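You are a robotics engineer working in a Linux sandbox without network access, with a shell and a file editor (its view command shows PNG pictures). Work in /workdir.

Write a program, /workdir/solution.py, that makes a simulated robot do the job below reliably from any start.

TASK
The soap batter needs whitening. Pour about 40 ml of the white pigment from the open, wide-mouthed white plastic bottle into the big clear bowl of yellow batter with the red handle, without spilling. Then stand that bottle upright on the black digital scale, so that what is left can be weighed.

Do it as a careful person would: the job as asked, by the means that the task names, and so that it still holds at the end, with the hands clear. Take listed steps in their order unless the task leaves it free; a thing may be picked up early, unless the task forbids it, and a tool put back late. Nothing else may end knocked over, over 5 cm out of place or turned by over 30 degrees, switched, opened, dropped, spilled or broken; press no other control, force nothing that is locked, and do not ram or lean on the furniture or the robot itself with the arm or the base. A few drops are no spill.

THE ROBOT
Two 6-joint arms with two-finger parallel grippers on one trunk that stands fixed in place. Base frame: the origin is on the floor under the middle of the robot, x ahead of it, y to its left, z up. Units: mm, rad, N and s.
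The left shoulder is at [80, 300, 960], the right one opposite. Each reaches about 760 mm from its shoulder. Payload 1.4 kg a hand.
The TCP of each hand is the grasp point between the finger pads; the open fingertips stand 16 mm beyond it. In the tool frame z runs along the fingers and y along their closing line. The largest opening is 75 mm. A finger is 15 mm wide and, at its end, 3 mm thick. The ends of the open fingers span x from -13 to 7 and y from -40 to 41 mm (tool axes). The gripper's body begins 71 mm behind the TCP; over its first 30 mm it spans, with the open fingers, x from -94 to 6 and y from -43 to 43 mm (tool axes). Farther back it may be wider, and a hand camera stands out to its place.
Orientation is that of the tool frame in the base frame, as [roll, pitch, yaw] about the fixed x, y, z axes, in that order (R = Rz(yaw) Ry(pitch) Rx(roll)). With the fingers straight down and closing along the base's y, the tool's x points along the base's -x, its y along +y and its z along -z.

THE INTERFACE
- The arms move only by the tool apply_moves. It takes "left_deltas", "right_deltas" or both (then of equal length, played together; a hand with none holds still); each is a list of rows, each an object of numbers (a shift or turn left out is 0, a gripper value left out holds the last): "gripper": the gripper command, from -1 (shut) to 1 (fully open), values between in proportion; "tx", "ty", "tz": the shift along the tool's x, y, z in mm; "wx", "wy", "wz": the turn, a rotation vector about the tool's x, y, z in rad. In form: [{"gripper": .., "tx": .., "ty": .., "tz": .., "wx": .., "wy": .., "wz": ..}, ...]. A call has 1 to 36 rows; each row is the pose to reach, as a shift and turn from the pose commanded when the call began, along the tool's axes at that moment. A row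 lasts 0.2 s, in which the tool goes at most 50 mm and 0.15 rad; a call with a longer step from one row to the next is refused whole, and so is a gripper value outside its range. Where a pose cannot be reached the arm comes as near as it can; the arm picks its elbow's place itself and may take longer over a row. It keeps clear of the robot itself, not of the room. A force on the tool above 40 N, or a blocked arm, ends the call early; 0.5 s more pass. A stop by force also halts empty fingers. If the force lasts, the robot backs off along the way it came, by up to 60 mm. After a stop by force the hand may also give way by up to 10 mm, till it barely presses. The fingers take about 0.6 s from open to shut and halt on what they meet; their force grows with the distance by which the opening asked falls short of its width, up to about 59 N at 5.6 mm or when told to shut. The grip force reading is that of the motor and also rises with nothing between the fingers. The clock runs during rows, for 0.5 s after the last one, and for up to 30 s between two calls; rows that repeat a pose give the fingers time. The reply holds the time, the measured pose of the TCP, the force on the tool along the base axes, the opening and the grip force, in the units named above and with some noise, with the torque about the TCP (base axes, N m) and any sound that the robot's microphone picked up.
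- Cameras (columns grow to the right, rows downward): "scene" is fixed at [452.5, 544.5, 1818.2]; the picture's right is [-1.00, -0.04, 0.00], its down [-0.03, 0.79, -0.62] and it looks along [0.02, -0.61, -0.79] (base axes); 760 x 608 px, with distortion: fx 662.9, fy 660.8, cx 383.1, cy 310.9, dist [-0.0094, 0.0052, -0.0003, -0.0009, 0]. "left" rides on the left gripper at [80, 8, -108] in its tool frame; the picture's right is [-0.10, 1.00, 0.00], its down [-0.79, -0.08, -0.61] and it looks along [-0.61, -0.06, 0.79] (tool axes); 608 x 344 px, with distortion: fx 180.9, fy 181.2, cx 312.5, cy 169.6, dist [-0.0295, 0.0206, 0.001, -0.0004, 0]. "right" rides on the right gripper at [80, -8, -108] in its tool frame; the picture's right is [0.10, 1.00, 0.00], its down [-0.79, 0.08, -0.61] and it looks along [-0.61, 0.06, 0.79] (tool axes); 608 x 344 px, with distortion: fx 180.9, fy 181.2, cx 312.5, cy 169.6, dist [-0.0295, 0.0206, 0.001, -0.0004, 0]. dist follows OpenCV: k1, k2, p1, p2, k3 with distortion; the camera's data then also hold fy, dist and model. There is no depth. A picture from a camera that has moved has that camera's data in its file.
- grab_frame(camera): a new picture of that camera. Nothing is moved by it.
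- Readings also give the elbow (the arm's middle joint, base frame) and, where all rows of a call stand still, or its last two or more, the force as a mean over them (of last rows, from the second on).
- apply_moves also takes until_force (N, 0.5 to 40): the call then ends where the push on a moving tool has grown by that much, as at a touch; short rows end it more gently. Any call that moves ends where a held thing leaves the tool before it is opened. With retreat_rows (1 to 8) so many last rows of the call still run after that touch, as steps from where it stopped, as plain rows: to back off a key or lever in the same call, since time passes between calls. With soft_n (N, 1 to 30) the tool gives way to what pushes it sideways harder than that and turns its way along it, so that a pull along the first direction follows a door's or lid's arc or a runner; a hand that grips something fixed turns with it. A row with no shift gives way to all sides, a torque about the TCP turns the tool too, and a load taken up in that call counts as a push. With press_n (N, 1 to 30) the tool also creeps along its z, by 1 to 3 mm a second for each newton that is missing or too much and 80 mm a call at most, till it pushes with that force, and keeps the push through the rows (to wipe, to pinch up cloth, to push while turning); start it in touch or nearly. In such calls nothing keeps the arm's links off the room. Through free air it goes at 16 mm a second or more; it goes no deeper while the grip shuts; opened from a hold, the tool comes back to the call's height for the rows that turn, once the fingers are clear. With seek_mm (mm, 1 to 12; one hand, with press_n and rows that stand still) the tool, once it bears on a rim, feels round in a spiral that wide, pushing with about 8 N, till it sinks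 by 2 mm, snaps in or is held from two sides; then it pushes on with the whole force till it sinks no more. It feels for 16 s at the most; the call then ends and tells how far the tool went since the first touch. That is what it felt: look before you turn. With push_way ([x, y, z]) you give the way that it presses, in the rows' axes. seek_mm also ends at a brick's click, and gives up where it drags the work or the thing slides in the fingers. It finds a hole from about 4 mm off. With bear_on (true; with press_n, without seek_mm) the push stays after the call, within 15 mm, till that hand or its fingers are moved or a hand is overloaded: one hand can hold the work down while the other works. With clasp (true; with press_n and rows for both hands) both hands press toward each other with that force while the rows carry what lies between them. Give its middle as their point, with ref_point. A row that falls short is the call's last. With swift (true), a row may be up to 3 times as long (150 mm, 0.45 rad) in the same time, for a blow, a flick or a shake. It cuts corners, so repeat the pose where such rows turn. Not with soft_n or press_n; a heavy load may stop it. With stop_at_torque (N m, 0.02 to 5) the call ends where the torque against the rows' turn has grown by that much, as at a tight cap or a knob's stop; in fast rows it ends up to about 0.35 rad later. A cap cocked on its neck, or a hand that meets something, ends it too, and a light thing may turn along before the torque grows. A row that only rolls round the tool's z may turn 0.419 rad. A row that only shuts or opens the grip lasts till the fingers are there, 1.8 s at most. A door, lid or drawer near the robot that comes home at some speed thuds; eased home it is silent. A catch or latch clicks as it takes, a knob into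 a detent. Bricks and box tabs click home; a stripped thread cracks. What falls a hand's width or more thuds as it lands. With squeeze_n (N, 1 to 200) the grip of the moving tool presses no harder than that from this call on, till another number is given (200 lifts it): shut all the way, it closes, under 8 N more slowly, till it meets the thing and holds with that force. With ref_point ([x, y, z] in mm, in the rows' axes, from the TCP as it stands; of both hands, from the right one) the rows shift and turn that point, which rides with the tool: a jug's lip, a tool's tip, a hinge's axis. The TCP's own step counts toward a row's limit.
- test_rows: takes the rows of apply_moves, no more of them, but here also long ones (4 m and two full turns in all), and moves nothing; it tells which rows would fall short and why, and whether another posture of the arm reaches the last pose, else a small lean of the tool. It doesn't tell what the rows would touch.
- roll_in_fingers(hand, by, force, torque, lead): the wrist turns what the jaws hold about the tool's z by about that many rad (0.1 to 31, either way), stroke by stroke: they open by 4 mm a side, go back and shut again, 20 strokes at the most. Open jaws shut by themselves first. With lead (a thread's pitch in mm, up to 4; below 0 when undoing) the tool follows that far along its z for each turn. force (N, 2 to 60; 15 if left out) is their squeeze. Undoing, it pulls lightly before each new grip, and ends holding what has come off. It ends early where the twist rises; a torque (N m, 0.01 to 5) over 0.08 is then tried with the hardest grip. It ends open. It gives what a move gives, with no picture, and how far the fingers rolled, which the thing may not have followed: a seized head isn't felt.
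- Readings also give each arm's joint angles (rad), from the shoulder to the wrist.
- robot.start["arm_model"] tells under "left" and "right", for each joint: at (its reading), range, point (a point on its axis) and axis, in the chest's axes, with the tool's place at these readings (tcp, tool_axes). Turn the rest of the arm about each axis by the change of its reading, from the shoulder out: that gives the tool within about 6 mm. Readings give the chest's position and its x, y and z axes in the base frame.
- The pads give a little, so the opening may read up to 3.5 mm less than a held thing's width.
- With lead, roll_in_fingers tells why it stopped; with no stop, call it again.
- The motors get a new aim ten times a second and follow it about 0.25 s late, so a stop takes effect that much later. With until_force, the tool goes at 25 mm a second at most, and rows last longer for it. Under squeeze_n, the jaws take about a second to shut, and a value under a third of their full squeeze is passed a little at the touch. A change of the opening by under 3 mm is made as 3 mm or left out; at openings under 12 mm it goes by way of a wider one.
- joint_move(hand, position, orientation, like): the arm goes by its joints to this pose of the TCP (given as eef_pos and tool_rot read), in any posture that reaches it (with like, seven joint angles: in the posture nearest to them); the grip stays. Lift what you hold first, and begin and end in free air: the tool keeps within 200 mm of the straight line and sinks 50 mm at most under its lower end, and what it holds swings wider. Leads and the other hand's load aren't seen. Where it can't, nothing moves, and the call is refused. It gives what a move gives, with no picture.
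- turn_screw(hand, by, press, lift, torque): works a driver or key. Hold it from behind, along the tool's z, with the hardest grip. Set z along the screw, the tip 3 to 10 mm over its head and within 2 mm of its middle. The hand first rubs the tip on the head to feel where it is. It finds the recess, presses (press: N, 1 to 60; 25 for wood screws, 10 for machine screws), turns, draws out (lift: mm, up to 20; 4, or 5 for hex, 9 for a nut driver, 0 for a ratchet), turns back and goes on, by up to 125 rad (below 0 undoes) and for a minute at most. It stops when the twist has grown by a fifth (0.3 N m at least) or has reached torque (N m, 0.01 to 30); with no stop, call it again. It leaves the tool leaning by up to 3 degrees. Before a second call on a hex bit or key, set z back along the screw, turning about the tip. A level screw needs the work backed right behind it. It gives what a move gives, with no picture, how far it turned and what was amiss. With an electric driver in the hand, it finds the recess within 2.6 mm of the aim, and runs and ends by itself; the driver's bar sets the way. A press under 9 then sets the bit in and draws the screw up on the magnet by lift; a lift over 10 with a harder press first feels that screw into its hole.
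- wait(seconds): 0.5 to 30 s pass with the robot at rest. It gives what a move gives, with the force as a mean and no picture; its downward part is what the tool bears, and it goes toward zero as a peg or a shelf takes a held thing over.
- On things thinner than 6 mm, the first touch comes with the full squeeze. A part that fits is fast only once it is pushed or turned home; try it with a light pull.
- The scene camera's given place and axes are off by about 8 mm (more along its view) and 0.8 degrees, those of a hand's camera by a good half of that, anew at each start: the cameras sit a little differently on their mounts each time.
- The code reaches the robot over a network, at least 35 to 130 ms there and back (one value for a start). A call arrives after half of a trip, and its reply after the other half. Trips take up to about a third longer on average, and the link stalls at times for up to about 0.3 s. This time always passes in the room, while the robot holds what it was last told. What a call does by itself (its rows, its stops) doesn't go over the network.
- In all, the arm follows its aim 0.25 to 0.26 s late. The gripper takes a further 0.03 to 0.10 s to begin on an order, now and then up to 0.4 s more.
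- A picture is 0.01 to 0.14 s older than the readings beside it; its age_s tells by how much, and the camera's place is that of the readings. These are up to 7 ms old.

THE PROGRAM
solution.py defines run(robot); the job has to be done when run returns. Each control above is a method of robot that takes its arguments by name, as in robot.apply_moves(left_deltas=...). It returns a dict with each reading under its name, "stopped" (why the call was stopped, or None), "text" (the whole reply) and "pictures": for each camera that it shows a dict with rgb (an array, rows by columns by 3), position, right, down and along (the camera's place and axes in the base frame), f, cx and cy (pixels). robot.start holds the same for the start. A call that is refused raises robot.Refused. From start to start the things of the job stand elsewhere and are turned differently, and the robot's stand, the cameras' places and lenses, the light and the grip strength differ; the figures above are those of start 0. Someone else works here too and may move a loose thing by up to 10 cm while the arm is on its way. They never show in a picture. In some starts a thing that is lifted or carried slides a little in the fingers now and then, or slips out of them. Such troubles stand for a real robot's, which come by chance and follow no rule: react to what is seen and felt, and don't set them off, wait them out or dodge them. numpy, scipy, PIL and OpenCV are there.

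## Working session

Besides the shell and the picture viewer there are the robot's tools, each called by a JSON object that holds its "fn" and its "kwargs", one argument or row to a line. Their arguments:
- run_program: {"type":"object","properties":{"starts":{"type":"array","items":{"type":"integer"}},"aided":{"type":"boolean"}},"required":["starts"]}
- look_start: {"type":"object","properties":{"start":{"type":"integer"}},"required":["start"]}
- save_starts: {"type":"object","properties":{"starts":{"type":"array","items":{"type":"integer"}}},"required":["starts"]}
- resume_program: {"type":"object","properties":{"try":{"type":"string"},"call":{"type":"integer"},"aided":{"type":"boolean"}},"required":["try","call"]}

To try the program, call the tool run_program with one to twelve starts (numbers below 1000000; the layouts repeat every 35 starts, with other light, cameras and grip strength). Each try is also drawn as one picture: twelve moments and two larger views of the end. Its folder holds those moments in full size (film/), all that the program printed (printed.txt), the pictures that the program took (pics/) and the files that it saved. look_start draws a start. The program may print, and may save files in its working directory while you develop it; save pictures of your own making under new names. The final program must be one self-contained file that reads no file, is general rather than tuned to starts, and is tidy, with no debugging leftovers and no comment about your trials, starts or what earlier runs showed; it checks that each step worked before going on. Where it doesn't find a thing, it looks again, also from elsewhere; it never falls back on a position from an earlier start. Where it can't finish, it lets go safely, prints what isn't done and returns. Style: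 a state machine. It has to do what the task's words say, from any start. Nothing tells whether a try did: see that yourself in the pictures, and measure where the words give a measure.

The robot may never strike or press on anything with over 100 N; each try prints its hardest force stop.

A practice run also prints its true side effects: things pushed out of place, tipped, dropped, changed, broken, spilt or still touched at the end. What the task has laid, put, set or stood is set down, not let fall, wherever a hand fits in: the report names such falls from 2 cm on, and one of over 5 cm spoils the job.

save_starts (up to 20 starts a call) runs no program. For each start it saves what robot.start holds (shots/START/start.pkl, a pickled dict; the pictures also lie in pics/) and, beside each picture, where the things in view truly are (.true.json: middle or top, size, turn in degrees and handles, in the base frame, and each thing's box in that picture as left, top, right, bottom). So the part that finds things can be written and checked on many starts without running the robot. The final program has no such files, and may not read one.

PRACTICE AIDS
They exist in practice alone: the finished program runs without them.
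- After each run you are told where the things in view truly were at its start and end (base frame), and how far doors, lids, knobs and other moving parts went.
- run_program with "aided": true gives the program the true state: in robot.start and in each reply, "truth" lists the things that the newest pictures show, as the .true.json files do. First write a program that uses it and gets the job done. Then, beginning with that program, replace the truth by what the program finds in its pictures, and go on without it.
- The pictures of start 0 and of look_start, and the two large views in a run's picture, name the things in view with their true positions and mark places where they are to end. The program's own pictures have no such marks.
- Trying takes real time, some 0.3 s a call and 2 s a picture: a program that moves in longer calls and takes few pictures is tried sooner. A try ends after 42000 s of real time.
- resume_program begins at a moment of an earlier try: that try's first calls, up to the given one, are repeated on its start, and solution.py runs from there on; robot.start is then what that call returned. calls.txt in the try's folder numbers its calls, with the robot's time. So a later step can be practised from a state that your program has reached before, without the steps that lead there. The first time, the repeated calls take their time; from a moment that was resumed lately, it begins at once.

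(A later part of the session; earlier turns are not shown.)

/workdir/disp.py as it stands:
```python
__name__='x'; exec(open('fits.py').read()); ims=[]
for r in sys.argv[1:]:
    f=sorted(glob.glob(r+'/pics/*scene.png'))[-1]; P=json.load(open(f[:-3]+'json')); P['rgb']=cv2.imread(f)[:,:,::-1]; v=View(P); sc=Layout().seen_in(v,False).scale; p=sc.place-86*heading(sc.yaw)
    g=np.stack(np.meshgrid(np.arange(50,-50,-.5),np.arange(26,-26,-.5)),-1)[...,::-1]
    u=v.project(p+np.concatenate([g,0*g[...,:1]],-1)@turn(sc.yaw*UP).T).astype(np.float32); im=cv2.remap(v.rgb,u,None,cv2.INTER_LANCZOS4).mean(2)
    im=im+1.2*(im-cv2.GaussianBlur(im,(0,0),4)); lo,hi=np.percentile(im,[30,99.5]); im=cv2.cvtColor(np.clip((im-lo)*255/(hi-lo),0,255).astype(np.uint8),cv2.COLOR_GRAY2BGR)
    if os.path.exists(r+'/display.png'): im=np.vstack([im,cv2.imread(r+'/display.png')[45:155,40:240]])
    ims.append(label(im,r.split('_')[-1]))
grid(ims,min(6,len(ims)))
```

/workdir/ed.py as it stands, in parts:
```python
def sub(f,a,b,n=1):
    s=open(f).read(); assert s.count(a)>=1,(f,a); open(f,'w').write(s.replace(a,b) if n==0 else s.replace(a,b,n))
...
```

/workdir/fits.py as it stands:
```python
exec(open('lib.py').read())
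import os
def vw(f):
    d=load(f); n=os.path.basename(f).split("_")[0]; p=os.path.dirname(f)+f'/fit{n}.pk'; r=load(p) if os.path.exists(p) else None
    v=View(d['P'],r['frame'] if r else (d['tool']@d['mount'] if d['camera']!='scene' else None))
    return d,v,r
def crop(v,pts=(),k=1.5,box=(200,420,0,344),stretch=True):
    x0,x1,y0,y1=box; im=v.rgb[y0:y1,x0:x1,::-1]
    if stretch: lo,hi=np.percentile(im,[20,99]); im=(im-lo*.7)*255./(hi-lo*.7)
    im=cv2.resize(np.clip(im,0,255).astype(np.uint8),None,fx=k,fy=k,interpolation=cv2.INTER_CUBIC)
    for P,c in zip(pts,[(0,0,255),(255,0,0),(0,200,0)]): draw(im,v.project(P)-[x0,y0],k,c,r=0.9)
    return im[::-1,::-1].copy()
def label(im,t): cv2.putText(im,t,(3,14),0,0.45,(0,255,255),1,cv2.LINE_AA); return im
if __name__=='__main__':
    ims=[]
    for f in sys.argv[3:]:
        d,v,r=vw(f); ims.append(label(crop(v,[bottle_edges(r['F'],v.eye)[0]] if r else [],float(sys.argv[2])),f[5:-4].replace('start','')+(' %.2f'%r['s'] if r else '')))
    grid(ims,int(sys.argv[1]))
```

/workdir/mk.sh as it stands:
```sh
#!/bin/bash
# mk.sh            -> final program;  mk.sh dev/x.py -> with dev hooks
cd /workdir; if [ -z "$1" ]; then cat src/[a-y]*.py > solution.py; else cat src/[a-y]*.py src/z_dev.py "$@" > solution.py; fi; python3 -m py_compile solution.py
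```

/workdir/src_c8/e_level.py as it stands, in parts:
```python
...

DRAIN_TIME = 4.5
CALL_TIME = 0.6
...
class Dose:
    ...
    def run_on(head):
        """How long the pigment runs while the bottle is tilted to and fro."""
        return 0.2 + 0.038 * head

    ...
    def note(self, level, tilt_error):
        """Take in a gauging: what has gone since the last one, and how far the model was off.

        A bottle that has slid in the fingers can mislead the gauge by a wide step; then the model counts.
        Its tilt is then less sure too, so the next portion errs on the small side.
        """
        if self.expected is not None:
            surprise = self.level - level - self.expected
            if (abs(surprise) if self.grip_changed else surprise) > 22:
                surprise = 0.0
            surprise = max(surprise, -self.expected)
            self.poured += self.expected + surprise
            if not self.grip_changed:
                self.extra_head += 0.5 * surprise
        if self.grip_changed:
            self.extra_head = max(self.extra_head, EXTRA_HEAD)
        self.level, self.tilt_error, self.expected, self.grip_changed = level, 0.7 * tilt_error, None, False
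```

```bash
cd /workdir && cat > /tmp/e.py <<'E'
from ed import sub
f='src/e_level.py'
sub(f,"self.extra_head += 0.5 * surprise","self.extra_head += surprise * (0.6 if self.expected > 10 else 1.0)")
sub(f,"DRAIN_TIME = 4.5","DRAIN_TIME = 4.2")
sub(f,"0.2 + 0.038 * head","0.2 + 0.035 * head")
E
PYTHONPATH=. python3 /tmp/e.py && cat src/g_hand.py
```

```text
# --------------------------------------------------------------------------- moving

STIFFNESS = np.array([80, 80, 80, 10, 10, 10.0])
BOTTLE_WEIGHT = 3.1
SQUASH = 0.955
BODY_GRIP, NECK_GRIP = 2 * BODY_RADIUS - 10, 2 * NECK_RADIUS - 12
MOST_ROWS = 36
CRUISE_LOADED = BOWL_TOP + 35
CRUISE_EMPTY = SCALE_TOP + BOTTLE_HEIGHT + 35


class Rig:
    """The robot and its latest readings."""

    def __init__(self, robot):
        self.robot = robot
        self.readings = dict(robot.start)

    def call(self, control, **arguments):
        reply = getattr(self.robot, control)(**arguments)
        self.readings.update(reply)
        return reply

    def picture(self, camera):
        return self.call("grab_frame", camera=camera)["pictures"][camera]


class Hand:
    """One arm. It is steered by joint angles, with the sag under its load allowed for.

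    Its readings are corrected by an offset and a skew, so that they agree with the scene camera.
    """

    def __init__(self, rig, name):
        self.rig, self.name = rig, name
        self.arm = Kinematics(rig.readings["arm_model"][name], np.array(rig.readings["chest position"]))
        self.outward = np.sign(self.arm.base[1])
        self.offset, self.skew = np.zeros(3), np.eye(3)
        self.goal = self.aim = self.joints()
        self.trim = np.zeros(6)
        self.mount, self.mount_contrast = None, -np.inf
        self.held = None
        self.load = self.handicap = 0.0

    @property
    def opening(self):
        return self.rig.readings[self.name + "_opening"]

    def reading(self):
        axes = Rotation.from_euler("xyz", self.rig.readings[self.name + "_tool_rot"]).as_matrix()
        return pose(self.offset + self.rig.readings[self.name + "_eef_pos"], axes)

    def joints(self):
        return self.arm.solve(self.reading(), margin=0)[0]

    def straightened(self, frame):
        """A pose as the motors read it, turned to how the hand truly lies."""
        return pose(frame[..., :3, 3], self.skew @ frame[..., :3, :3])

    def tool(self):
        return self.straightened(self.reading())

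    def wanted(self):
        return self.straightened(self.arm.forward(self.goal))

    def bottle(self):
        return self.tool() @ self.held

    def tilt(self):
        return np.arccos(min(self.bottle()[2, 2], 1))

    def calibrate(self, seen, place):
        """Correct the readings by a bottle that stands upright at place and was seen in this pose."""
        skew, middle = turn_onto(seen[:3, 2], UP), BOTTLE_HEIGHT / 2 * UP
        tcp = self.reading()[:3, 3]
        shift = place + middle - tcp - skew @ (carry(seen, middle[None])[0] - tcp)
        self.skew, self.offset, self.arm.base = skew @ self.skew, self.offset + shift, self.arm.base + shift

    def view(self, fingers_free=False):
        """A new picture from the hand's camera, with the hand masked out.

        While nothing is near the open fingers, they show how the camera sits on its mount.
        """
        picture = self.rig.picture(self.name)
        if fingers_free:
            mount, contrast = camera_mount(picture, pose(-self.offset) @ self.reading(), self.name)
            if contrast > 0.9 * self.mount_contrast:
                self.mount, self.mount_contrast = mount, contrast
        view = View(picture, self.tool() @ self.mount)
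        hide_hand(view, self.tool(), self.name, self.held is None)
        return view

    def close_up(self, spread):
        """A new picture of the bottle in the hand, and the bottle's pose in it or None.

        The picture is stretched back to the width that the grip takes from the bottle.
        """
        view = self.view()
        view.frame = self.tool() @ np.diag([1, 1 / SQUASH, 1, 1]) @ self.mount
        seen, score = fit_bottle(view, self.bottle(), spread, reluctance=0.045)
        return view, seen if score > 0.27 else None

    def follow_slide(self, seen, least_shift=0.0, least_turn=0.0):
        """Take the bottle to lie in the fingers as seen, if that differs enough; tells whether it did."""
        change = inverse(self.bottle()) @ seen
        slid = abs(change[2, 3]) >= least_shift or np.linalg.norm(change[:2, 2]) >= least_turn
        if slid:
            self.held = self.held @ change
        return slid

    def feel(self):
        """Find the bottle in the fingers, however far it has slid."""
        seen = self.close_up([8, 1.5, 22, 0.015, 0.1])[1]
        if seen is not None:
            self.follow_slide(seen)

    def hide(self, view):
        """Mask the arm out of the scene camera's picture."""
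        corners = np.array(list(itertools.product((-1, 1), repeat=3)))
        joints = self.arm.joints(self.joints())
        for link in zip(joints, joints[1:]):
            view.hide((np.array(link)[:, None] + 33 * corners).reshape(-1, 3))
        middles, radii = hand_balls(self.arm, self.joints(), self.held)
        cubes = middles[:, None] + 0.8 * radii[:, None, None] * corners
        for part in np.split(cubes[:-3], [len(HAND_BALLS) - len(CAMERA_BALLS), len(HAND_BALLS)]):
            view.hide(part.reshape(-1, 3))

    def solve(self, target):
        return self.arm.solve(pose(target[..., :3, 3], self.skew.T @ target[..., :3, :3]))[0]

    def sag(self, q):
        """How far the load turns each joint in each of these postures."""
        if self.held is None:
            return 0
        weight = carry(self.held, np.array([[0, 0, 45.0]]))
        nudged = carry(self.arm.forward(q[:, None] + 1e-4 * np.eye(6)), weight)[..., 0, 2]
        levers = (nudged - carry(self.arm.forward(q), weight)[..., 2]) / 1e-4
        return levers / 1000 * self.load / STIFFNESS

    def play(self, goals, **gripper):
        """Run one call's rows, and check that the hand got there with what it holds."""
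        aims = goals + self.sag(goals) + self.trim
        steps = inverse(self.arm.forward(self.aim)) @ self.arm.forward(aims)
        values = np.c_[steps[:, :3, 3], turn_vector(steps[:, :3, :3])].tolist()
        rows = [dict(zip(("tx", "ty", "tz", "wx", "wy", "wz"), row), **gripper) for row in values]
        opening = self.opening
        reply = self.rig.call("apply_moves", **{self.name + "_deltas": rows})
        self.goal, self.aim = goals[-1], aims[-1]
        lag = np.linalg.norm((self.tool() - self.wanted())[:3, 3])
        if reply["stopped"] or lag > (17 if self.held is None else 45):
            self.goal = self.aim = self.joints()
            self.trim = np.zeros(6)
            raise Trouble(f"the {self.name} hand was stopped: {reply['stopped'] or 'something held it back'}")
        if self.held is not None and self.opening < min(opening - 3, BODY_GRIP):
            raise Trouble("the bottle has slipped in the fingers")

    def follow(self, path, speed=150.0, spin=0.5):
        """Ease along a path of joint angles at no more than speed (mm/s) and spin (rad/s)."""
        path = np.vstack([self.goal, path])
        frames = self.arm.forward(path)
        steps = inverse(frames[:-1]) @ frames[1:]
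        times = np.max([np.linalg.norm(steps[:, :3, 3], axis=1) / speed,
                        np.linalg.norm(turn_vector(steps[:, :3, :3]), axis=1) / spin,
                        np.abs(np.diff(path, axis=0)).max(1) / (2 * spin)], 0)
        clock = np.r_[0, np.cumsum(times + 1e-9)]
        calls = int(clock[-1] / 0.2 // (MOST_ROWS - 6)) + 1
        share = clock[-1] / calls
        count = int(share / 0.2) + 1
        ease = np.hanning(min(count, 5) + 2)[1:-1]
        for call in range(calls):
            moments = share * (call + np.arange(1, count + 1) / count)
            rows = np.stack([np.interp(moments, clock, column) for column in path.T], 1)
            moves = np.diff(np.vstack([self.goal, rows]), axis=0)
            eased = np.stack([np.convolve(column, ease / ease.sum()) for column in moves.T], 1)
            self.play(self.goal + np.cumsum(eased, 0))

    def line(self, start, end, count=12):
        shares = np.linspace(0, 1, count + 1)[1:, None]
        turns = turn(shares * turn_vector(end[:3, :3] @ start[:3, :3].T))
        return self.solve(pose(start[:3, 3] + shares * (end - start)[:3, 3], turns @ start[:3, :3]))

    def slide(self, target, speed=100.0, spin=0.3):
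        self.follow(self.line(self.wanted(), target), speed, spin)

    def raised(self, q):
        """The poses of these postures, lifted until the hand and its load are above everything near."""
        middles, radii = hand_balls(self.arm, q, self.held)
        floor = CRUISE_EMPTY if self.held is None else CRUISE_LOADED
        return lifted(self.straightened(self.arm.forward(q)), np.maximum(floor - (middles[..., 2] - radii).min(-1), 0))

    def travel(self, target):
        """Up, across and down to the target."""
        if np.abs(self.solve(target) - self.goal).max() < 0.01:
            return
        up, above = self.line(self.wanted(), self.raised(self.goal)), self.raised(self.solve(target))
        across = self.solve(self.raised(np.linspace(up[-1], self.solve(above), 16)[1:]))
        self.follow(np.vstack([up, across, self.line(above, target)]), 170 if self.held is None else 120)

    def hover(self, yaw):
        """Draw the empty hand in, high and looking down, with the arm swung outward by yaw."""
        place = self.arm.base * [1, 1, 0] + 230 * heading(self.outward * yaw) + (CRUISE_EMPTY + 20) * UP
        self.travel(pose(place, level_hand(self.outward * yaw, 85 * DEG)))

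    def park(self):
        """Swing aside, out of the other arm's way and the scene camera's sight; a bottle stays upright."""
        if self.held is None:
            self.hover(70 * DEG)
        else:
            yaw = self.outward * 15 * DEG
            place = self.arm.base * [1, 1, 0] + 450 * heading(yaw) + CRUISE_LOADED * UP
            self.travel(pose(place, turn(yaw * UP)) @ inverse(self.held))

    def settle(self, tolerance):
        """Make up for what the soft joints leave the hand short of its goal."""
        for _ in range(2):
            gap = inverse(self.reading()) @ self.arm.forward(self.goal)
            if max(np.linalg.norm(gap[:3, 3]), 200 * np.linalg.norm(turn_vector(gap[:3, :3]))) < tolerance:
                return
            self.trim = np.clip(self.trim + 0.8 * (self.goal - self.joints()), -0.06, 0.06)
            self.play(np.tile(self.goal, (2, 1)))

    def bear(self, load, goal):
        """Take up this load, or hand it over, without a jerk."""
        rows = np.tile(goal, (5, 1))
        self.load, self.trim = load, np.zeros(6)
        self.play(rows + (self.aim - rows - self.sag(rows)) * np.linspace(0.8, 0, 5)[:, None])

    def shut(self):
        self.play(np.tile(self.goal, (5, 1)), gripper=-1)

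    def let_go(self):
        self.held, self.load, self.trim = None, 0.0, np.zeros(6)
        self.play(np.tile(self.goal, (5, 1)), gripper=1)
```

```bash
cd /workdir && cat src/b_arm.py src/c_view.py
```

```text
# --------------------------------------------------------------------------- arm geometry

class Kinematics:
    """A yaw joint, three parallel pitch joints and a wrist whose last two axes meet."""

    def __init__(self, model, chest):
        moving = [i for i, (low, high) in enumerate(model["range"]) if high > low]
        at, points, axes, self.limits = (
            np.array(model[key], float)[moving] for key in ("at", "point", "axis", "range"))
        self.limits[[0, 4, 5]] -= self.limits[[0, 4, 5]].mean(1, keepdims=True)
        points += chest
        self.base = np.r_[points[0, :2], points[1, 2]]
        self.shoulder = np.linalg.norm(points[1] - self.base)
        wrist = points[5] + axes[5] * ((points[4] - points[5]) @ axes[5])
        links = np.diff([*points[1:4], wrist], axis=0)
        self.lengths = np.linalg.norm(links, axis=1)
        self.bends = wrap(np.arctan2(links @ np.cross(axes[1], UP), links[:, 2]) - np.cumsum(at[1:4]))
        self.tool = np.array(model["tool_axes"]) @ (np.array(model["tcp"]) + chest - wrist)

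    def joints(self, q):
        """The places of the shoulder, the elbow, the forearm's end and the wrist."""
        angles = np.cumsum(q[..., 1:4], -1) + self.bends
        out = heading(q[..., :1])
        links = self.lengths[:, None] * (np.sin(angles)[..., None] * out + np.cos(angles)[..., None] * UP)
        return self.base + np.cumsum(np.concatenate([self.shoulder * out, links], -2), -2)

    def forward(self, q):
        x, y, z = np.eye(3)
        axes = (turn(q[..., :1] * z) @ turn(q[..., 1:4].sum(-1, keepdims=True) * y)
                @ turn(q[..., 4:5] * x) @ turn(q[..., 5:] * z))
        return pose(self.joints(q)[..., 3, :] + axes @ self.tool, axes)

    def solve(self, target, margin=0.12):
        """The joint angles that come nearest to a pose, and by about how much (mm) they miss it."""
        axes = target[..., :3, :3]
        wrist = target[..., :3, 3] - axes @ self.tool - self.base
        yaw = bearing(wrist)
        m = turn(-yaw[..., None] * UP) @ axes
        slope = wrap(np.arctan2(m[..., 0, 2], m[..., 2, 2]) - 2) + 2
        upper, lower, last = self.lengths
        out = np.hypot(wrist[..., 0], wrist[..., 1]) - self.shoulder - last * np.sin(slope + self.bends[2])
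        rise = wrist[..., 2] - last * np.cos(slope + self.bends[2])
        stretched = upper ** 2 + lower ** 2 + 2 * upper * lower * np.cos(2 * margin)
        short = np.maximum(out - np.sqrt(np.maximum(stretched - rise ** 2, 0)), 0)
        out = out - short
        elbow = np.arccos(np.clip((out ** 2 + rise ** 2 - upper ** 2 - lower ** 2) / (2 * upper * lower), -1, 1))
        first = np.arctan2(out, rise) - np.arctan2(lower * np.sin(elbow), upper + lower * np.cos(elbow))
        q2, q23 = first - self.bends[0], first + elbow - self.bends[1]
        q = np.stack([yaw, q2, q23 - q2, slope - q23, -np.arcsin(np.clip(m[..., 1, 2], -1, 1)),
                      np.arctan2(m[..., 1, 0], m[..., 1, 1])], -1)
        allowed = np.clip(q, self.limits[:, 0] + margin, self.limits[:, 1] - margin)
        return allowed, short + 200 * np.abs(q - allowed).sum(-1)

    def strain(self, q):
        """A cost that grows toward full stretch and toward the joints' limits."""
        room = np.minimum(q - self.limits[:, 0], self.limits[:, 1] - q).min(-1)
        return ramp(-q[..., 2], -1.1, -0.5) ** 2 + ramp(-room, -0.45, -0.1) ** 2


def level_hand(yaw, pitch):
    """The tool's axes with the fingers pointing this way and dipped by pitch, camera below."""
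    return turn(np.asarray(yaw)[..., None] * UP) @ turn([0, np.pi / 2 + pitch, 0])


def mirrored(rows):
    rows = np.array(rows, float)
    return np.vstack([rows, rows * ([1, -1, 1, 1][:rows.shape[1]])])


# Balls (x, y, z, radius) that cover the hand in the tool frame, and the bottle in its own.
FINGER_BALLS = mirrored([[0, 39, 12, 5], [-1, 41, -10, 7], [-20, 41, -10, 6], [-2, 52, -45, 11], [-42, 45, -30, 9],
                         [-35, 52, -47, 11], [-60, 50, -44, 11], [-86, 52, -50, 11]])
BODY_BALLS = mirrored([[-4, 34, -70, 12], [-84, 34, -70, 12], [-44, 30, -75, 15], [-44, 0, -105, 34],
                       [-44, 0, -150, 36]])
CAMERA_BALLS = mirrored([[15, 8, -108, 7], [45, 8, -108, 7], [84, 8, -112, 15]])
HAND_BALLS = np.vstack([FINGER_BALLS, BODY_BALLS, CAMERA_BALLS])
BOTTLE_BALLS = np.vstack([np.c_[ring(radius - 5, height, 8), np.full(8, 5.0)]
                          for radius, height in ((33, 5), (34, 45), (34, 85), (35, 123), (26, 146))])


def hand_balls(arm, q, held=None):
    """The middles and radii of balls that cover the forearm, the hand and the bottle in it."""
    balls = HAND_BALLS if held is None else np.vstack(
        [HAND_BALLS, np.c_[carry(held, BOTTLE_BALLS[:, :3]), BOTTLE_BALLS[:, 3]]])
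    joints = arm.joints(q)
    forearm = np.stack([(joints[..., 1, :] + joints[..., 2, :]) / 2, joints[..., 2, :], joints[..., 3, :]], -2)
    return np.concatenate([carry(arm.forward(q), balls[:, :3]), forearm], -2), np.r_[balls[:, 3], 35, 42, 38]


# --------------------------------------------------------------------------- pictures

class View:
    """A picture with its camera's pose, and a mask of what the robot itself hides."""

    def __init__(self, picture, frame=None):
        self.rgb = picture["rgb"].astype(np.float32)
        self.focal = np.array([picture["f"], picture.get("fy", picture["f"])])
        self.middle = np.array([picture["cx"], picture["cy"]])
        self.distortion = picture.get("dist", [0] * 5)
        self.frame = camera_pose(picture) if frame is None else frame
        self.clear = np.ones(self.rgb.shape[:2], np.float32)
        self.grey = np.log(cv2.GaussianBlur(self.rgb.mean(2), (0, 0), 0.5) + 10)

    @property
    def eye(self):
        return self.frame[:3, 3]

    def project(self, points):
        local = (points - self.eye) @ inverse(self.frame[:3, :3]).T
        depth = np.maximum(local[..., 2], 1.0)
        x, y = np.clip(local[..., 0] / depth, -4, 4), np.clip(local[..., 1] / depth, -4, 4)
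        k1, k2, p1, p2, _ = self.distortion
        r2 = x * x + y * y
        gain = 1 + k1 * r2 + k2 * r2 * r2
        bent = [x * gain + 2 * p1 * x * y + p2 * (r2 + 2 * x * x),
                y * gain + 2 * p2 * x * y + p1 * (r2 + 2 * y * y)]
        return np.stack(bent, -1) * self.focal + self.middle

    def hide(self, points, margin=3):
        """Mask out the convex hull of these points."""
        points = points[(points - self.eye) @ self.frame[:3, 2] > 5]
        if len(points) > 2:
            hull = cv2.convexHull(np.round(self.project(points)).astype(np.int32))
            cv2.fillConvexPoly(self.clear, hull, 0)
            cv2.polylines(self.clear, [hull], True, 0, 2 * margin + 1)

    def colours(self):
        """The picture scaled so that the table and the walls are a neutral 1."""
        smooth = cv2.GaussianBlur(self.rgb, (0, 0), 1.0)
        pixels = smooth[self.clear > 0][::7]
        light = pixels.mean(1)
        return smooth / np.median(pixels[light >= np.median(light)], axis=0)

    def orientation(self, blur):
        """The way in which the picture brightens, plain and as a doubled angle, at lengths up to 1; and the mask."""
        gy, gx = np.gradient(cv2.GaussianBlur(self.grey, (0, 0), 0.75))
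        energy = gx * gx + gy * gy
        length = np.sqrt(energy + 4 * np.median(energy[self.clear > 0]) + 1e-6)
        x, y = gx / length * self.clear, gy / length * self.clear
        return cv2.GaussianBlur(np.stack([x, y, x * x - y * y, 2 * x * y, self.clear], -1), (0, 0), blur)


def camera_pose(picture):
    axes = np.array([picture[key] for key in ("right", "down", "along")], float).T
    return pose(picture["position"], Rotation.from_matrix(axes).as_matrix())


def sample(image, pixels):
    """The image's values at these pixels; zero outside of it."""
    flat = pixels.reshape(-1, 2).astype(np.float32)
    grid = np.resize(flat, (-(-len(flat) // 1024), 1024, 2))
    values = cv2.remap(image.astype(np.float32, copy=False), grid, None, cv2.INTER_LINEAR)
    return values.reshape(-1, *image.shape[2:])[:len(flat)].reshape(pixels.shape[:-1] + image.shape[2:])


def edge_agreement(view, field, points, tangents, sign=0):
    """For each model point, how well an edge in the picture runs along its tangent.

    With a sign, the edge should also brighten (+1) or darken (-1) to the tangent's right.
    A hidden point counts for more than one that shows no edge.
    """
    pixels = view.project(points)
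    y, x = np.moveaxis(unit(view.project(points + tangents) - pixels) * [1, -1], -1, 0)
    values, share = sample(field, pixels), np.abs(sign) / 2
    return (share * sign * (values[..., 0] * x + values[..., 1] * y)
            + (1 - share) * (values[..., 2] * (x * x - y * y) + values[..., 3] * 2 * x * y)
            + 0.15 * (1 - values[..., 4]))


def edge_targets(view, points, tangents, reach, sign):
    """The middle of the contrast within reach pixels across each model point: its place, normal and weight.

    The sign is that of edge_agreement.
    """
    pixels = view.project(points)
    along = unit(view.project(points + tangents) - pixels)
    normal = np.c_[-along[:, 1], along[:, 0]]
    shifts = np.arange(-reach - 0.5, reach + 0.51, 0.25)[:, None]
    x, y = np.moveaxis(pixels + shifts[..., None] * normal + np.arange(-2, 3)[:, None, None, None] * along, -1, 0)
    profile = map_coordinates(view.grey, [y, x], order=3, mode="nearest", prefilter=False).mean(0)
    slope, shifts = 100 * (profile[4:] - profile[:-4]), shifts[2:-2]
    slope = np.where(sign == 0, np.abs(slope), np.maximum(slope * sign, 0))
    mass = (slope * np.cos(shifts / reach * np.pi / 2)) ** 2
    targets = pixels + ((mass * shifts).sum(0) / (mass.sum(0) + 1e-6))[:, None] * normal
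    return targets, normal, ramp(np.log1p(slope.max(0)), 0.4, 1.6) * (sample(view.clear, targets) > 0.99)


def snap_to_edges(view, model, start, spread, reach, sign=0, prior=0):
    """The parameters with which model(parameters) = (points, tangents) lies on the picture's edges."""
    found = np.array(start, float)
    for _ in range(8):
        targets, normal, weight = edge_targets(view, *model(found), reach, sign)

        def misfit(parameters):
            across = ((view.project(model(parameters)[0]) - targets) * normal).sum(1)
            return np.r_[weight * across / (0.1 * reach), (parameters - prior) / spread / 2]

        found = least_squares(misfit, found, x_scale=spread, loss="soft_l1", max_nfev=4).x
    return found
```

```bash
cd /workdir && ./mk.sh dev/none.py && echo built
```

```text
built
```

{"fn": "run_program", "kwargs": {
  "starts": [92,93,94,95,96,97,99,110,111,112,113,133]
}}

```text
start 92: the program ran to its end; ended at 119 s after 65 calls; force stops 0; side effects: none; picture: runs/034_start92/film.png
truly, at the start (base frame, mm): titanium dioxide bottle middle [550.0, -60.0, 975.0], turned -90.0 degrees; batter bowl middle [553.0, -286.0, 965.0], turned 24.0 degrees; digital scale pan top [568.0, 80.0, 918.0], turned -90.0 degrees; digital scale tare button middle [464.0, 25.0, 919.0], slid to -0.0 (shut 0.0, open 2.0); nozzle cap middle [550.0, -550.0, 926.0], turned -90.0 degrees; digital scale middle [550.0, 80.0, 909.0], turned -90.0 degrees
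truly, at the end (base frame, mm): titanium dioxide bottle middle [576.0, 78.0, 993.0], turned -53.0 degrees; batter bowl middle [553.0, -286.0, 965.0], turned 24.0 degrees; digital scale pan top [568.0, 80.0, 918.0], turned -90.0 degrees; digital scale tare button middle [464.0, 25.0, 919.0], slid to -0.0 (shut 0.0, open 2.0); digital scale middle [550.0, 80.0, 909.0], turned -90.0 degrees
truly, parts that move: digital scale tare button slides from 0 (shut) to 2 (open) mm: -0 at the start, -0 to -0 on the way, -0 at the end
About 39 ml of pigment have been poured.
The bottle stands on the scale.

start 93: the program ran to its end; ended at 187 s after 109 calls; force stops 0; side effects: none; picture: runs/034_start93/film.png
truly, at the start (base frame, mm): titanium dioxide bottle middle [550.0, -10.0, 975.0], turned -90.0 degrees; batter bowl middle [550.0, -246.0, 965.0], turned 121.0 degrees; digital scale pan top [568.0, 130.0, 918.0], turned -90.0 degrees; digital scale tare button middle [464.0, 75.0, 919.0], slid to -0.0 (shut 0.0, open 2.0); digital scale middle [550.0, 130.0, 909.0], turned -90.0 degrees; nozzle cap middle [550.0, -500.0, 926.0], turned -90.0 degrees
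truly, at the end (base frame, mm): titanium dioxide bottle middle [573.0, 135.0, 993.0], turned -52.0 degrees; batter bowl middle [550.0, -246.0, 965.0], turned 121.0 degrees; digital scale pan top [568.0, 130.0, 918.0], turned -90.0 degrees; digital scale tare button middle [464.0, 75.0, 919.0], slid to -0.0 (shut 0.0, open 2.0); digital scale middle [550.0, 130.0, 909.0], turned -90.0 degrees
truly, parts that move: digital scale tare button slides from 0 (shut) to 2 (open) mm: -0 at the start, -0 to -0 on the way, -0 at the end
About 41 ml of pigment have been poured.
The bottle stands on the scale.

start 94: the program ran to its end; ended at 208 s after 124 calls; force stops 0; side effects: none; picture: runs/034_start94/film.png
truly, at the start (base frame, mm): titanium dioxide bottle middle [474.0, 0.0, 975.0], turned 102.0 degrees; batter bowl middle [671.0, -110.0, 965.0], turned 0.0 degrees; digital scale pan top [618.0, 180.0, 918.0], turned -90.0 degrees; digital scale tare button middle [514.0, 125.0, 919.0], slid to -0.0 (shut 0.0, open 2.0); digital scale middle [600.0, 180.0, 909.0], turned -90.0 degrees; nozzle cap middle [600.0, -450.0, 926.0], turned -90.0 degrees
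truly, at the end (base frame, mm): titanium dioxide bottle middle [621.0, 183.0, 993.0], turned 119.0 degrees; batter bowl middle [671.0, -110.0, 965.0], turned 0.0 degrees; digital scale pan top [618.0, 180.0, 918.0], turned -90.0 degrees; digital scale tare button middle [514.0, 125.0, 919.0], slid to -0.0 (shut 0.0, open 2.0); digital scale middle [600.0, 180.0, 909.0], turned -90.0 degrees
truly, parts that move: digital scale tare button slides from 0 (shut) to 2 (open) mm: -0 at the start, -0 to -0 on the way, -0 at the end
Trouble: the right hand was stopped: stopped in row 15 (right hand): the arm was blocked; the commanded pose is now the measured one.
About 39 ml of pigment have been poured.
The bottle stands on the scale.

start 95: the program ran to its end; ended at 155 s after 86 calls; force stops 0; side effects: none; picture: runs/034_start95/film.png
truly, at the start (base frame, mm): titanium dioxide bottle middle [602.0, -3.0, 975.0], turned 94.0 degrees; batter bowl middle [615.0, -209.0, 965.0], turned -5.0 degrees; digital scale pan top [568.0, 180.0, 918.0], turned -90.0 degrees; digital scale tare button middle [464.0, 125.0, 919.0], slid to -0.0 (shut 0.0, open 2.0); digital scale middle [550.0, 180.0, 909.0], turned -90.0 degrees; nozzle cap middle [550.0, -450.0, 926.0], turned -90.0 degrees
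truly, at the end (base frame, mm): titanium dioxide bottle middle [568.0, 168.0, 993.0], turned 120.0 degrees; batter bowl middle [615.0, -209.0, 965.0], turned -5.0 degrees; digital scale pan top [568.0, 180.0, 918.0], turned -90.0 degrees; digital scale tare button middle [464.0, 125.0, 919.0], slid to -0.0 (shut 0.0, open 2.0); digital scale middle [550.0, 180.0, 909.0], turned -90.0 degrees
truly, parts that move: digital scale tare button slides from 0 (shut) to 2 (open) mm: -0 at the start, -0 to -0 on the way, -0 at the end
About 38 ml of pigment have been poured.
The bottle stands on the scale.

start 96: the program ran to its end; ended at 239 s after 141 calls; force stops 0; side effects: none; picture: runs/034_start96/film.png
truly, at the start (base frame, mm): titanium dioxide bottle middle [509.0, 60.0, 975.0], turned 37.0 degrees; batter bowl middle [596.0, -150.0, 965.0], turned 169.0 degrees; digital scale pan top [568.0, 230.0, 918.0], turned -90.0 degrees; digital scale tare button middle [464.0, 175.0, 919.0], slid to -0.0 (shut 0.0, open 2.0); digital scale middle [550.0, 230.0, 909.0], turned -90.0 degrees; nozzle cap middle [550.0, -400.0, 926.0], turned -90.0 degrees
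truly, at the end (base frame, mm): titanium dioxide bottle middle [576.0, 229.0, 993.0], turned 70.0 degrees; batter bowl middle [596.0, -150.0, 965.0], turned 169.0 degrees; digital scale pan top [568.0, 230.0, 918.0], turned -90.0 degrees; digital scale tare button middle [464.0, 175.0, 919.0], slid to -0.0 (shut 0.0, open 2.0); digital scale middle [550.0, 230.0, 909.0], turned -90.0 degrees
truly, parts that move: digital scale tare button slides from 0 (shut) to 2 (open) mm: -0 at the start, -0 to -0 on the way, -0 at the end
About 38 ml of pigment have been poured.
The bottle stands on the scale.

start 97: the program ran to its end; ended at 139 s after 76 calls; force stops 0; side effects: none; picture: runs/034_start97/film.png
truly, at the start (base frame, mm): titanium dioxide bottle middle [482.0, -31.0, 975.0], turned -14.0 degrees; batter bowl middle [573.0, -251.0, 965.0], turned -80.0 degrees; digital scale pan top [568.0, 130.0, 918.0], turned -90.0 degrees; digital scale tare button middle [464.0, 75.0, 919.0], slid to -0.0 (shut 0.0, open 2.0); digital scale middle [550.0, 130.0, 909.0], turned -90.0 degrees; nozzle cap middle [550.0, -500.0, 926.0], turned -90.0 degrees
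truly, at the end (base frame, mm): titanium dioxide bottle middle [566.0, 126.0, 993.0], turned 3.0 degrees; batter bowl middle [573.0, -251.0, 965.0], turned -80.0 degrees; digital scale pan top [568.0, 130.0, 918.0], turned -90.0 degrees; digital scale tare button middle [464.0, 75.0, 919.0], slid to -0.0 (shut 0.0, open 2.0); digital scale middle [550.0, 130.0, 909.0], turned -90.0 degrees
truly, parts that move: digital scale tare button slides from 0 (shut) to 2 (open) mm: -0 at the start, -0 to -0 on the way, -0 at the end
About 41 ml of pigment have been poured.
The bottle stands on the scale.

start 99: the program ran to its end; ended at 182 s after 104 calls; force stops 0; side effects: none; picture: runs/034_start99/film.png
truly, at the start (base frame, mm): titanium dioxide bottle middle [581.0, -50.0, 975.0], turned -90.0 degrees; batter bowl middle [596.0, -237.0, 965.0], turned 6.0 degrees; digital scale pan top [568.0, 130.0, 918.0], turned -90.0 degrees; digital scale tare button middle [464.0, 75.0, 919.0], slid to -0.0 (shut 0.0, open 2.0); digital scale middle [550.0, 130.0, 909.0], turned -90.0 degrees; nozzle cap middle [550.0, -500.0, 926.0], turned -90.0 degrees
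truly, at the end (base frame, mm): titanium dioxide bottle middle [573.0, 126.0, 993.0], turned -25.0 degrees; batter bowl middle [596.0, -237.0, 965.0], turned 6.0 degrees; digital scale pan top [568.0, 130.0, 918.0], turned -90.0 degrees; digital scale tare button middle [464.0, 75.0, 919.0], slid to -0.0 (shut 0.0, open 2.0); digital scale middle [550.0, 130.0, 909.0], turned -90.0 degrees
truly, parts that move: digital scale tare button slides from 0 (shut) to 2 (open) mm: -0 at the start, -0 to -0 on the way, -0 at the end
About 40 ml of pigment have been poured.
The bottle stands on the scale.

start 110: the program ran to its end; ended at 164 s after 93 calls; force stops 0; side effects: none; picture: runs/034_start110/film.png
truly, at the start (base frame, mm): titanium dioxide bottle middle [600.0, -10.0, 975.0], turned -90.0 degrees; batter bowl middle [637.0, -221.0, 965.0], turned 0.0 degrees; digital scale pan top [618.0, 130.0, 918.0], turned -90.0 degrees; digital scale tare button middle [514.0, 75.0, 919.0], slid to -0.0 (shut 0.0, open 2.0); digital scale middle [600.0, 130.0, 909.0], turned -90.0 degrees; nozzle cap middle [600.0, -500.0, 926.0], turned -90.0 degrees
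truly, at the end (base frame, mm): titanium dioxide bottle middle [615.0, 127.0, 993.0], turned -73.0 degrees; batter bowl middle [637.0, -221.0, 965.0], turned 0.0 degrees; digital scale pan top [618.0, 130.0, 918.0], turned -90.0 degrees; digital scale tare button middle [514.0, 75.0, 919.0], slid to -0.0 (shut 0.0, open 2.0); digital scale middle [600.0, 130.0, 909.0], turned -90.0 degrees
truly, parts that move: digital scale tare button slides from 0 (shut) to 2 (open) mm: -0 at the start, -0 to -0 on the way, -0 at the end
About 39 ml of pigment have been poured.
The bottle stands on the scale.

start 111: the program ran to its end; ended at 252 s after 146 calls; force stops 0; side effects: none; picture: runs/034_start111/film.png
truly, at the start (base frame, mm): titanium dioxide bottle middle [600.0, 140.0, 975.0], turned -90.0 degrees; batter bowl middle [627.0, -112.0, 965.0], turned 166.0 degrees; digital scale pan top [618.0, 280.0, 918.0], turned -90.0 degrees; digital scale middle [600.0, 280.0, 909.0], turned -90.0 degrees; nozzle cap middle [600.0, -350.0, 926.0], turned -90.0 degrees
truly, at the end (base frame, mm): titanium dioxide bottle middle [621.0, 271.0, 993.0], turned -52.0 degrees; batter bowl middle [627.0, -112.0, 965.0], turned 166.0 degrees; digital scale pan top [618.0, 280.0, 918.0], turned -90.0 degrees; digital scale tare button middle [514.0, 225.0, 919.0], slid to -0.0 (shut 0.0, open 2.0); digital scale middle [600.0, 280.0, 909.0], turned -90.0 degrees
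truly, parts that move: digital scale tare button slides from 0 (shut) to 2 (open) mm: -0 at the start, -0 to -0 on the way, -0 at the end
Trouble: the left hand was stopped: stopped in row 9 (left hand): the held thing left the tool; the commanded pose is now the measured one.
About 38 ml of pigment have been poured.
The bottle stands on the scale.

start 112: the program ran to its end; ended at 141 s after 80 calls; force stops 0; side effects: none; picture: runs/034_start112/film.png
truly, at the start (base frame, mm): titanium dioxide bottle middle [707.0, 19.0, 975.0], turned -129.0 degrees; batter bowl middle [616.0, -209.0, 965.0], turned -162.0 degrees; digital scale pan top [618.0, 180.0, 918.0], turned -90.0 degrees; digital scale tare button middle [514.0, 125.0, 919.0], slid to -0.0 (shut 0.0, open 2.0); digital scale middle [600.0, 180.0, 909.0], turned -90.0 degrees; nozzle cap middle [600.0, -450.0, 926.0], turned -90.0 degrees
truly, at the end (base frame, mm): titanium dioxide bottle middle [603.0, 146.0, 993.0], turned -103.0 degrees; batter bowl middle [616.0, -209.0, 965.0], turned -163.0 degrees; digital scale tare button middle [514.0, 125.0, 919.0], slid to -0.0 (shut 0.0, open 2.0); digital scale middle [600.0, 180.0, 909.0], turned -90.0 degrees
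truly, parts that move: digital scale tare button slides from 0 (shut) to 2 (open) mm: -0 at the start, -0 to -0 on the way, -0 at the end
About 38 ml of pigment have been poured.
The bottle stands on the scale.

start 113: the program ran to its end; ended at 146 s after 82 calls; force stops 0; side effects: none; picture: runs/034_start113/film.png
truly, at the start (base frame, mm): titanium dioxide bottle middle [550.0, -60.0, 975.0], turned -90.0 degrees; batter bowl middle [616.0, -313.0, 965.0], turned -179.0 degrees; digital scale pan top [568.0, 80.0, 918.0], turned -90.0 degrees; digital scale tare button middle [464.0, 25.0, 919.0], slid to -0.0 (shut 0.0, open 2.0); nozzle cap middle [550.0, -550.0, 926.0], turned -90.0 degrees; digital scale middle [550.0, 80.0, 909.0], turned -90.0 degrees
truly, at the end (base frame, mm): titanium dioxide bottle middle [572.0, 85.0, 993.0], turned -73.0 degrees; batter bowl middle [616.0, -313.0, 965.0], turned -179.0 degrees; digital scale pan top [568.0, 80.0, 918.0], turned -90.0 degrees; digital scale tare button middle [464.0, 25.0, 919.0], slid to -0.0 (shut 0.0, open 2.0); digital scale middle [550.0, 80.0, 909.0], turned -90.0 degrees
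truly, parts that move: digital scale tare button slides from 0 (shut) to 2 (open) mm: -0 at the start, -0 to -0 on the way, -0 at the end
About 44 ml of pigment have been poured.
The bottle stands on the scale.

start 133: the program ran to its end; ended at 348 s after 199 calls; force stops 0; side effects: none; picture: runs/034_start133/film.png
truly, at the start (base frame, mm): titanium dioxide bottle middle [509.0, 79.0, 975.0], turned 97.0 degrees; batter bowl middle [538.0, -162.0, 965.0], turned -74.0 degrees; digital scale pan top [568.0, 230.0, 918.0], turned -90.0 degrees; digital scale tare button middle [464.0, 175.0, 919.0], slid to -0.0 (shut 0.0, open 2.0); digital scale middle [550.0, 230.0, 909.0], turned -90.0 degrees; nozzle cap middle [550.0, -400.0, 926.0], turned -90.0 degrees
truly, at the end (base frame, mm): titanium dioxide bottle middle [562.0, 216.0, 993.0], turned 82.0 degrees; batter bowl middle [538.0, -162.0, 965.0], turned -74.0 degrees; digital scale pan top [568.0, 230.0, 918.0], turned -90.0 degrees; digital scale tare button middle [464.0, 175.0, 919.0], slid to -0.0 (shut 0.0, open 2.0); digital scale middle [550.0, 230.0, 909.0], turned -90.0 degrees
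truly, parts that move: digital scale tare button slides from 0 (shut) to 2 (open) mm: -0 at the start, -0 to -0 on the way, -0 at the end
Trouble: the right hand was stopped: stopped in row 12 (right hand): the held thing left the tool; the commanded pose is now the measured one.
About 38 ml of pigment have been poured.
The bottle stands on the scale.
```

```bash
cd /workdir && python3 disp.py runs/034_* && grep -B14 -A12 "STATE after" runs/034_start94/log.txt | cut -c1-260
```

```text
lower 3 t=109.2 [ 579.9  141.4 1031.3] dp [ 0.1 -0.2  2.7] dR [ 0.2  0.  -0. ] dq [  1 -29  -3 -70  -1  -4] F [-10.1  -7.2  -5.8] op 62.7  
lower 3 t=110.4 [ 580.4  142.2 1032.3] dp [-1.3 -0.9  9.7] dR [ 0.5 -0.3 -0.1] dq [  0 -12 -14 -68  -3  -5] F [-3.8 -2.6 -2.2] op 62.7  
lower 3 t=111.5 [ 581.2  143.4 1027.5] dp [-2.2 -1.1 10.9] dR [ 0.5 -0.3 -0. ] dq [  0  -5 -21 -69  -1  -5] F [-5.5 -3.4 -3.1] op 62.7  
lower 3 t=112.7 [ 583.3  144.4 1019.8] dp [-1.8 -1.4  9.2] dR [ 0.4 -0.2 -0.1] dq [  0  -4 -29 -64  -2  -5] F [-5.  -3.7 -3.1] op 62.7  
lower 3 t=113.9 [ 584.9  146.4 1012.6] dp [-1.9 -0.8  8. ] dR [ 0.5 -0.3 -0. ] dq [  0   0 -45 -51  -1  -5] F [-12.   -9.   -4.5] op 62.7  
lower 3 t=115.1 [ 587.7  148.8 1009.3] dp [-0.6  0.4 10.7] dR [ 0.5 -0.4 -0.1] dq [ -1 -27  17 -83  -4  -5] F [-0.8 -0.2 -1.8] op 62.7  
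lower 3 t=116.2 [ 588.8  149.8 1005.5] dp [-1.   0.2 12.9] dR [ 0.7 -0.6 -0.1] dq [ -1 -10 -12 -66  -4  -5] F [-2.9 -2.  -3.4] op 62.7  
lower 3 t=117.4 [ 591.3  151.6 1002.6] dp [ 0.   0.8 16. ] dR [ 0.9 -0.8 -0. ] dq [ -1 -25  26 -84  -1  -5] F [ 3.4  2.  -0.2] op 62.7  
lower 3 t=118.6 [ 595.6  155.2 1004.3] dp [ 2.9  3.3 23.7] dR [ 2.1 -2.4 -0.1] dq [ -1 -14   6 -40  -4  -5] F [-6.4 -4.8 -1.9] op 62.7  
lower 3 t=119.7 [ 596.8  156.7 1002.6] dp [ 2.8  3.7 28. ] dR [ 2.2 -2.4  0. ] dq [ -1 -29  52 -70  -2  -5] F [2.  1.2 1.3] op 62.7  
STATE release t=120
release 5 t=121.5 [ 597.7  157.2 1003.9] dp [0.9 0.5 1.3] dR [ 0.5 -0.5 -0.1] dq [  0  13 -31  29  -1  -2] F [8.4 7.  1.4] op 62.7  
release 5 t=123.2 [595.7 156.7 986.4] dp [ -1.1  -0.  -16.2] dR [-1.2  1.5 -0. ] dq [ -1 -34  30 -30  -1  -1] F [ 6.9  4.8 -0.1] op 74.6  
release 15 t=127.3 [519.9  73.4 997.1] dp [ -8.5  -1.7 -33.1] dR [-2.1  3.2 -0.2] dq [0 0 0 0 0 0] F [-6.9 -5.  -2.2] op 74.6 stopped in row 15 (right hand): the arm was blocked; the commanded pose is now the measured one 
STATE after t=127 the right hand was stopped: stopped in row 15 (right hand): the arm was blocked; the commanded pose is now the measured one
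STATE recover t=127
recover 5 t=128.8 [ 522.1   74.5 1002.7] dp [2.2 1.1 5.6] dR [ 0.4 -0.6  0. ] dq [ 1  0 12  1  1  1] F [-3.9 -3.2 -2.6] op 74.6  
recover 5 t=130.4 [ 532.3   79.1 1030.8] dp [3.9 4.  0.6] dR [ 0.3 -0.1 -0. ] dq [ -1 -20  30  -5   0  -3] F [-1.4  0.6 -1.4] op 74.6  
recover 21 t=135.1 [ 565.7 -318.9 1153.7] dp [5.5 3.2 4.7] dR [ 0.6 -1.5  0.5] dq [-2 -5  9 23 13 -6] F [4.8 0.4 2.6] op 74.6  
recover 21 t=139.9 [ 156.7 -591.4 1125.3] dp [ 5.6 -3.2 -6.9] dR [ 0.9 -1.5  0.1] dq [  5  -9 -21  25  30  -8] F [ 0.7 -1.9  1.7] op 74.6  
STATE survey t=140
STATE decide t=140
LAYOUT bowl [ 684. -120. 1030.] 0 s1.74 scale [604. 180. 918.] 5 s2.22 bottle [588. 156. 918.] 0 s1.57
STATE aim t=140
aim 21 t=146.1 [ 460.3  192.9 1143.2] dp [-2.3  2.7  0.2] dR [-0.4  0.3  0.1] dq [ -9   9 -10  -2 -11  -1] F [-2.5  1.  -4.8] op 74.9  
   fit 31 aim.sight_bottle 0.67 [-5.3 -1.5  1.5] [-2.4 -2.3  0. ]
PICK left pitch 22 h 75 offset [ 9.3 -8.1  3.3] skew [3.  1.5 0. ]
```

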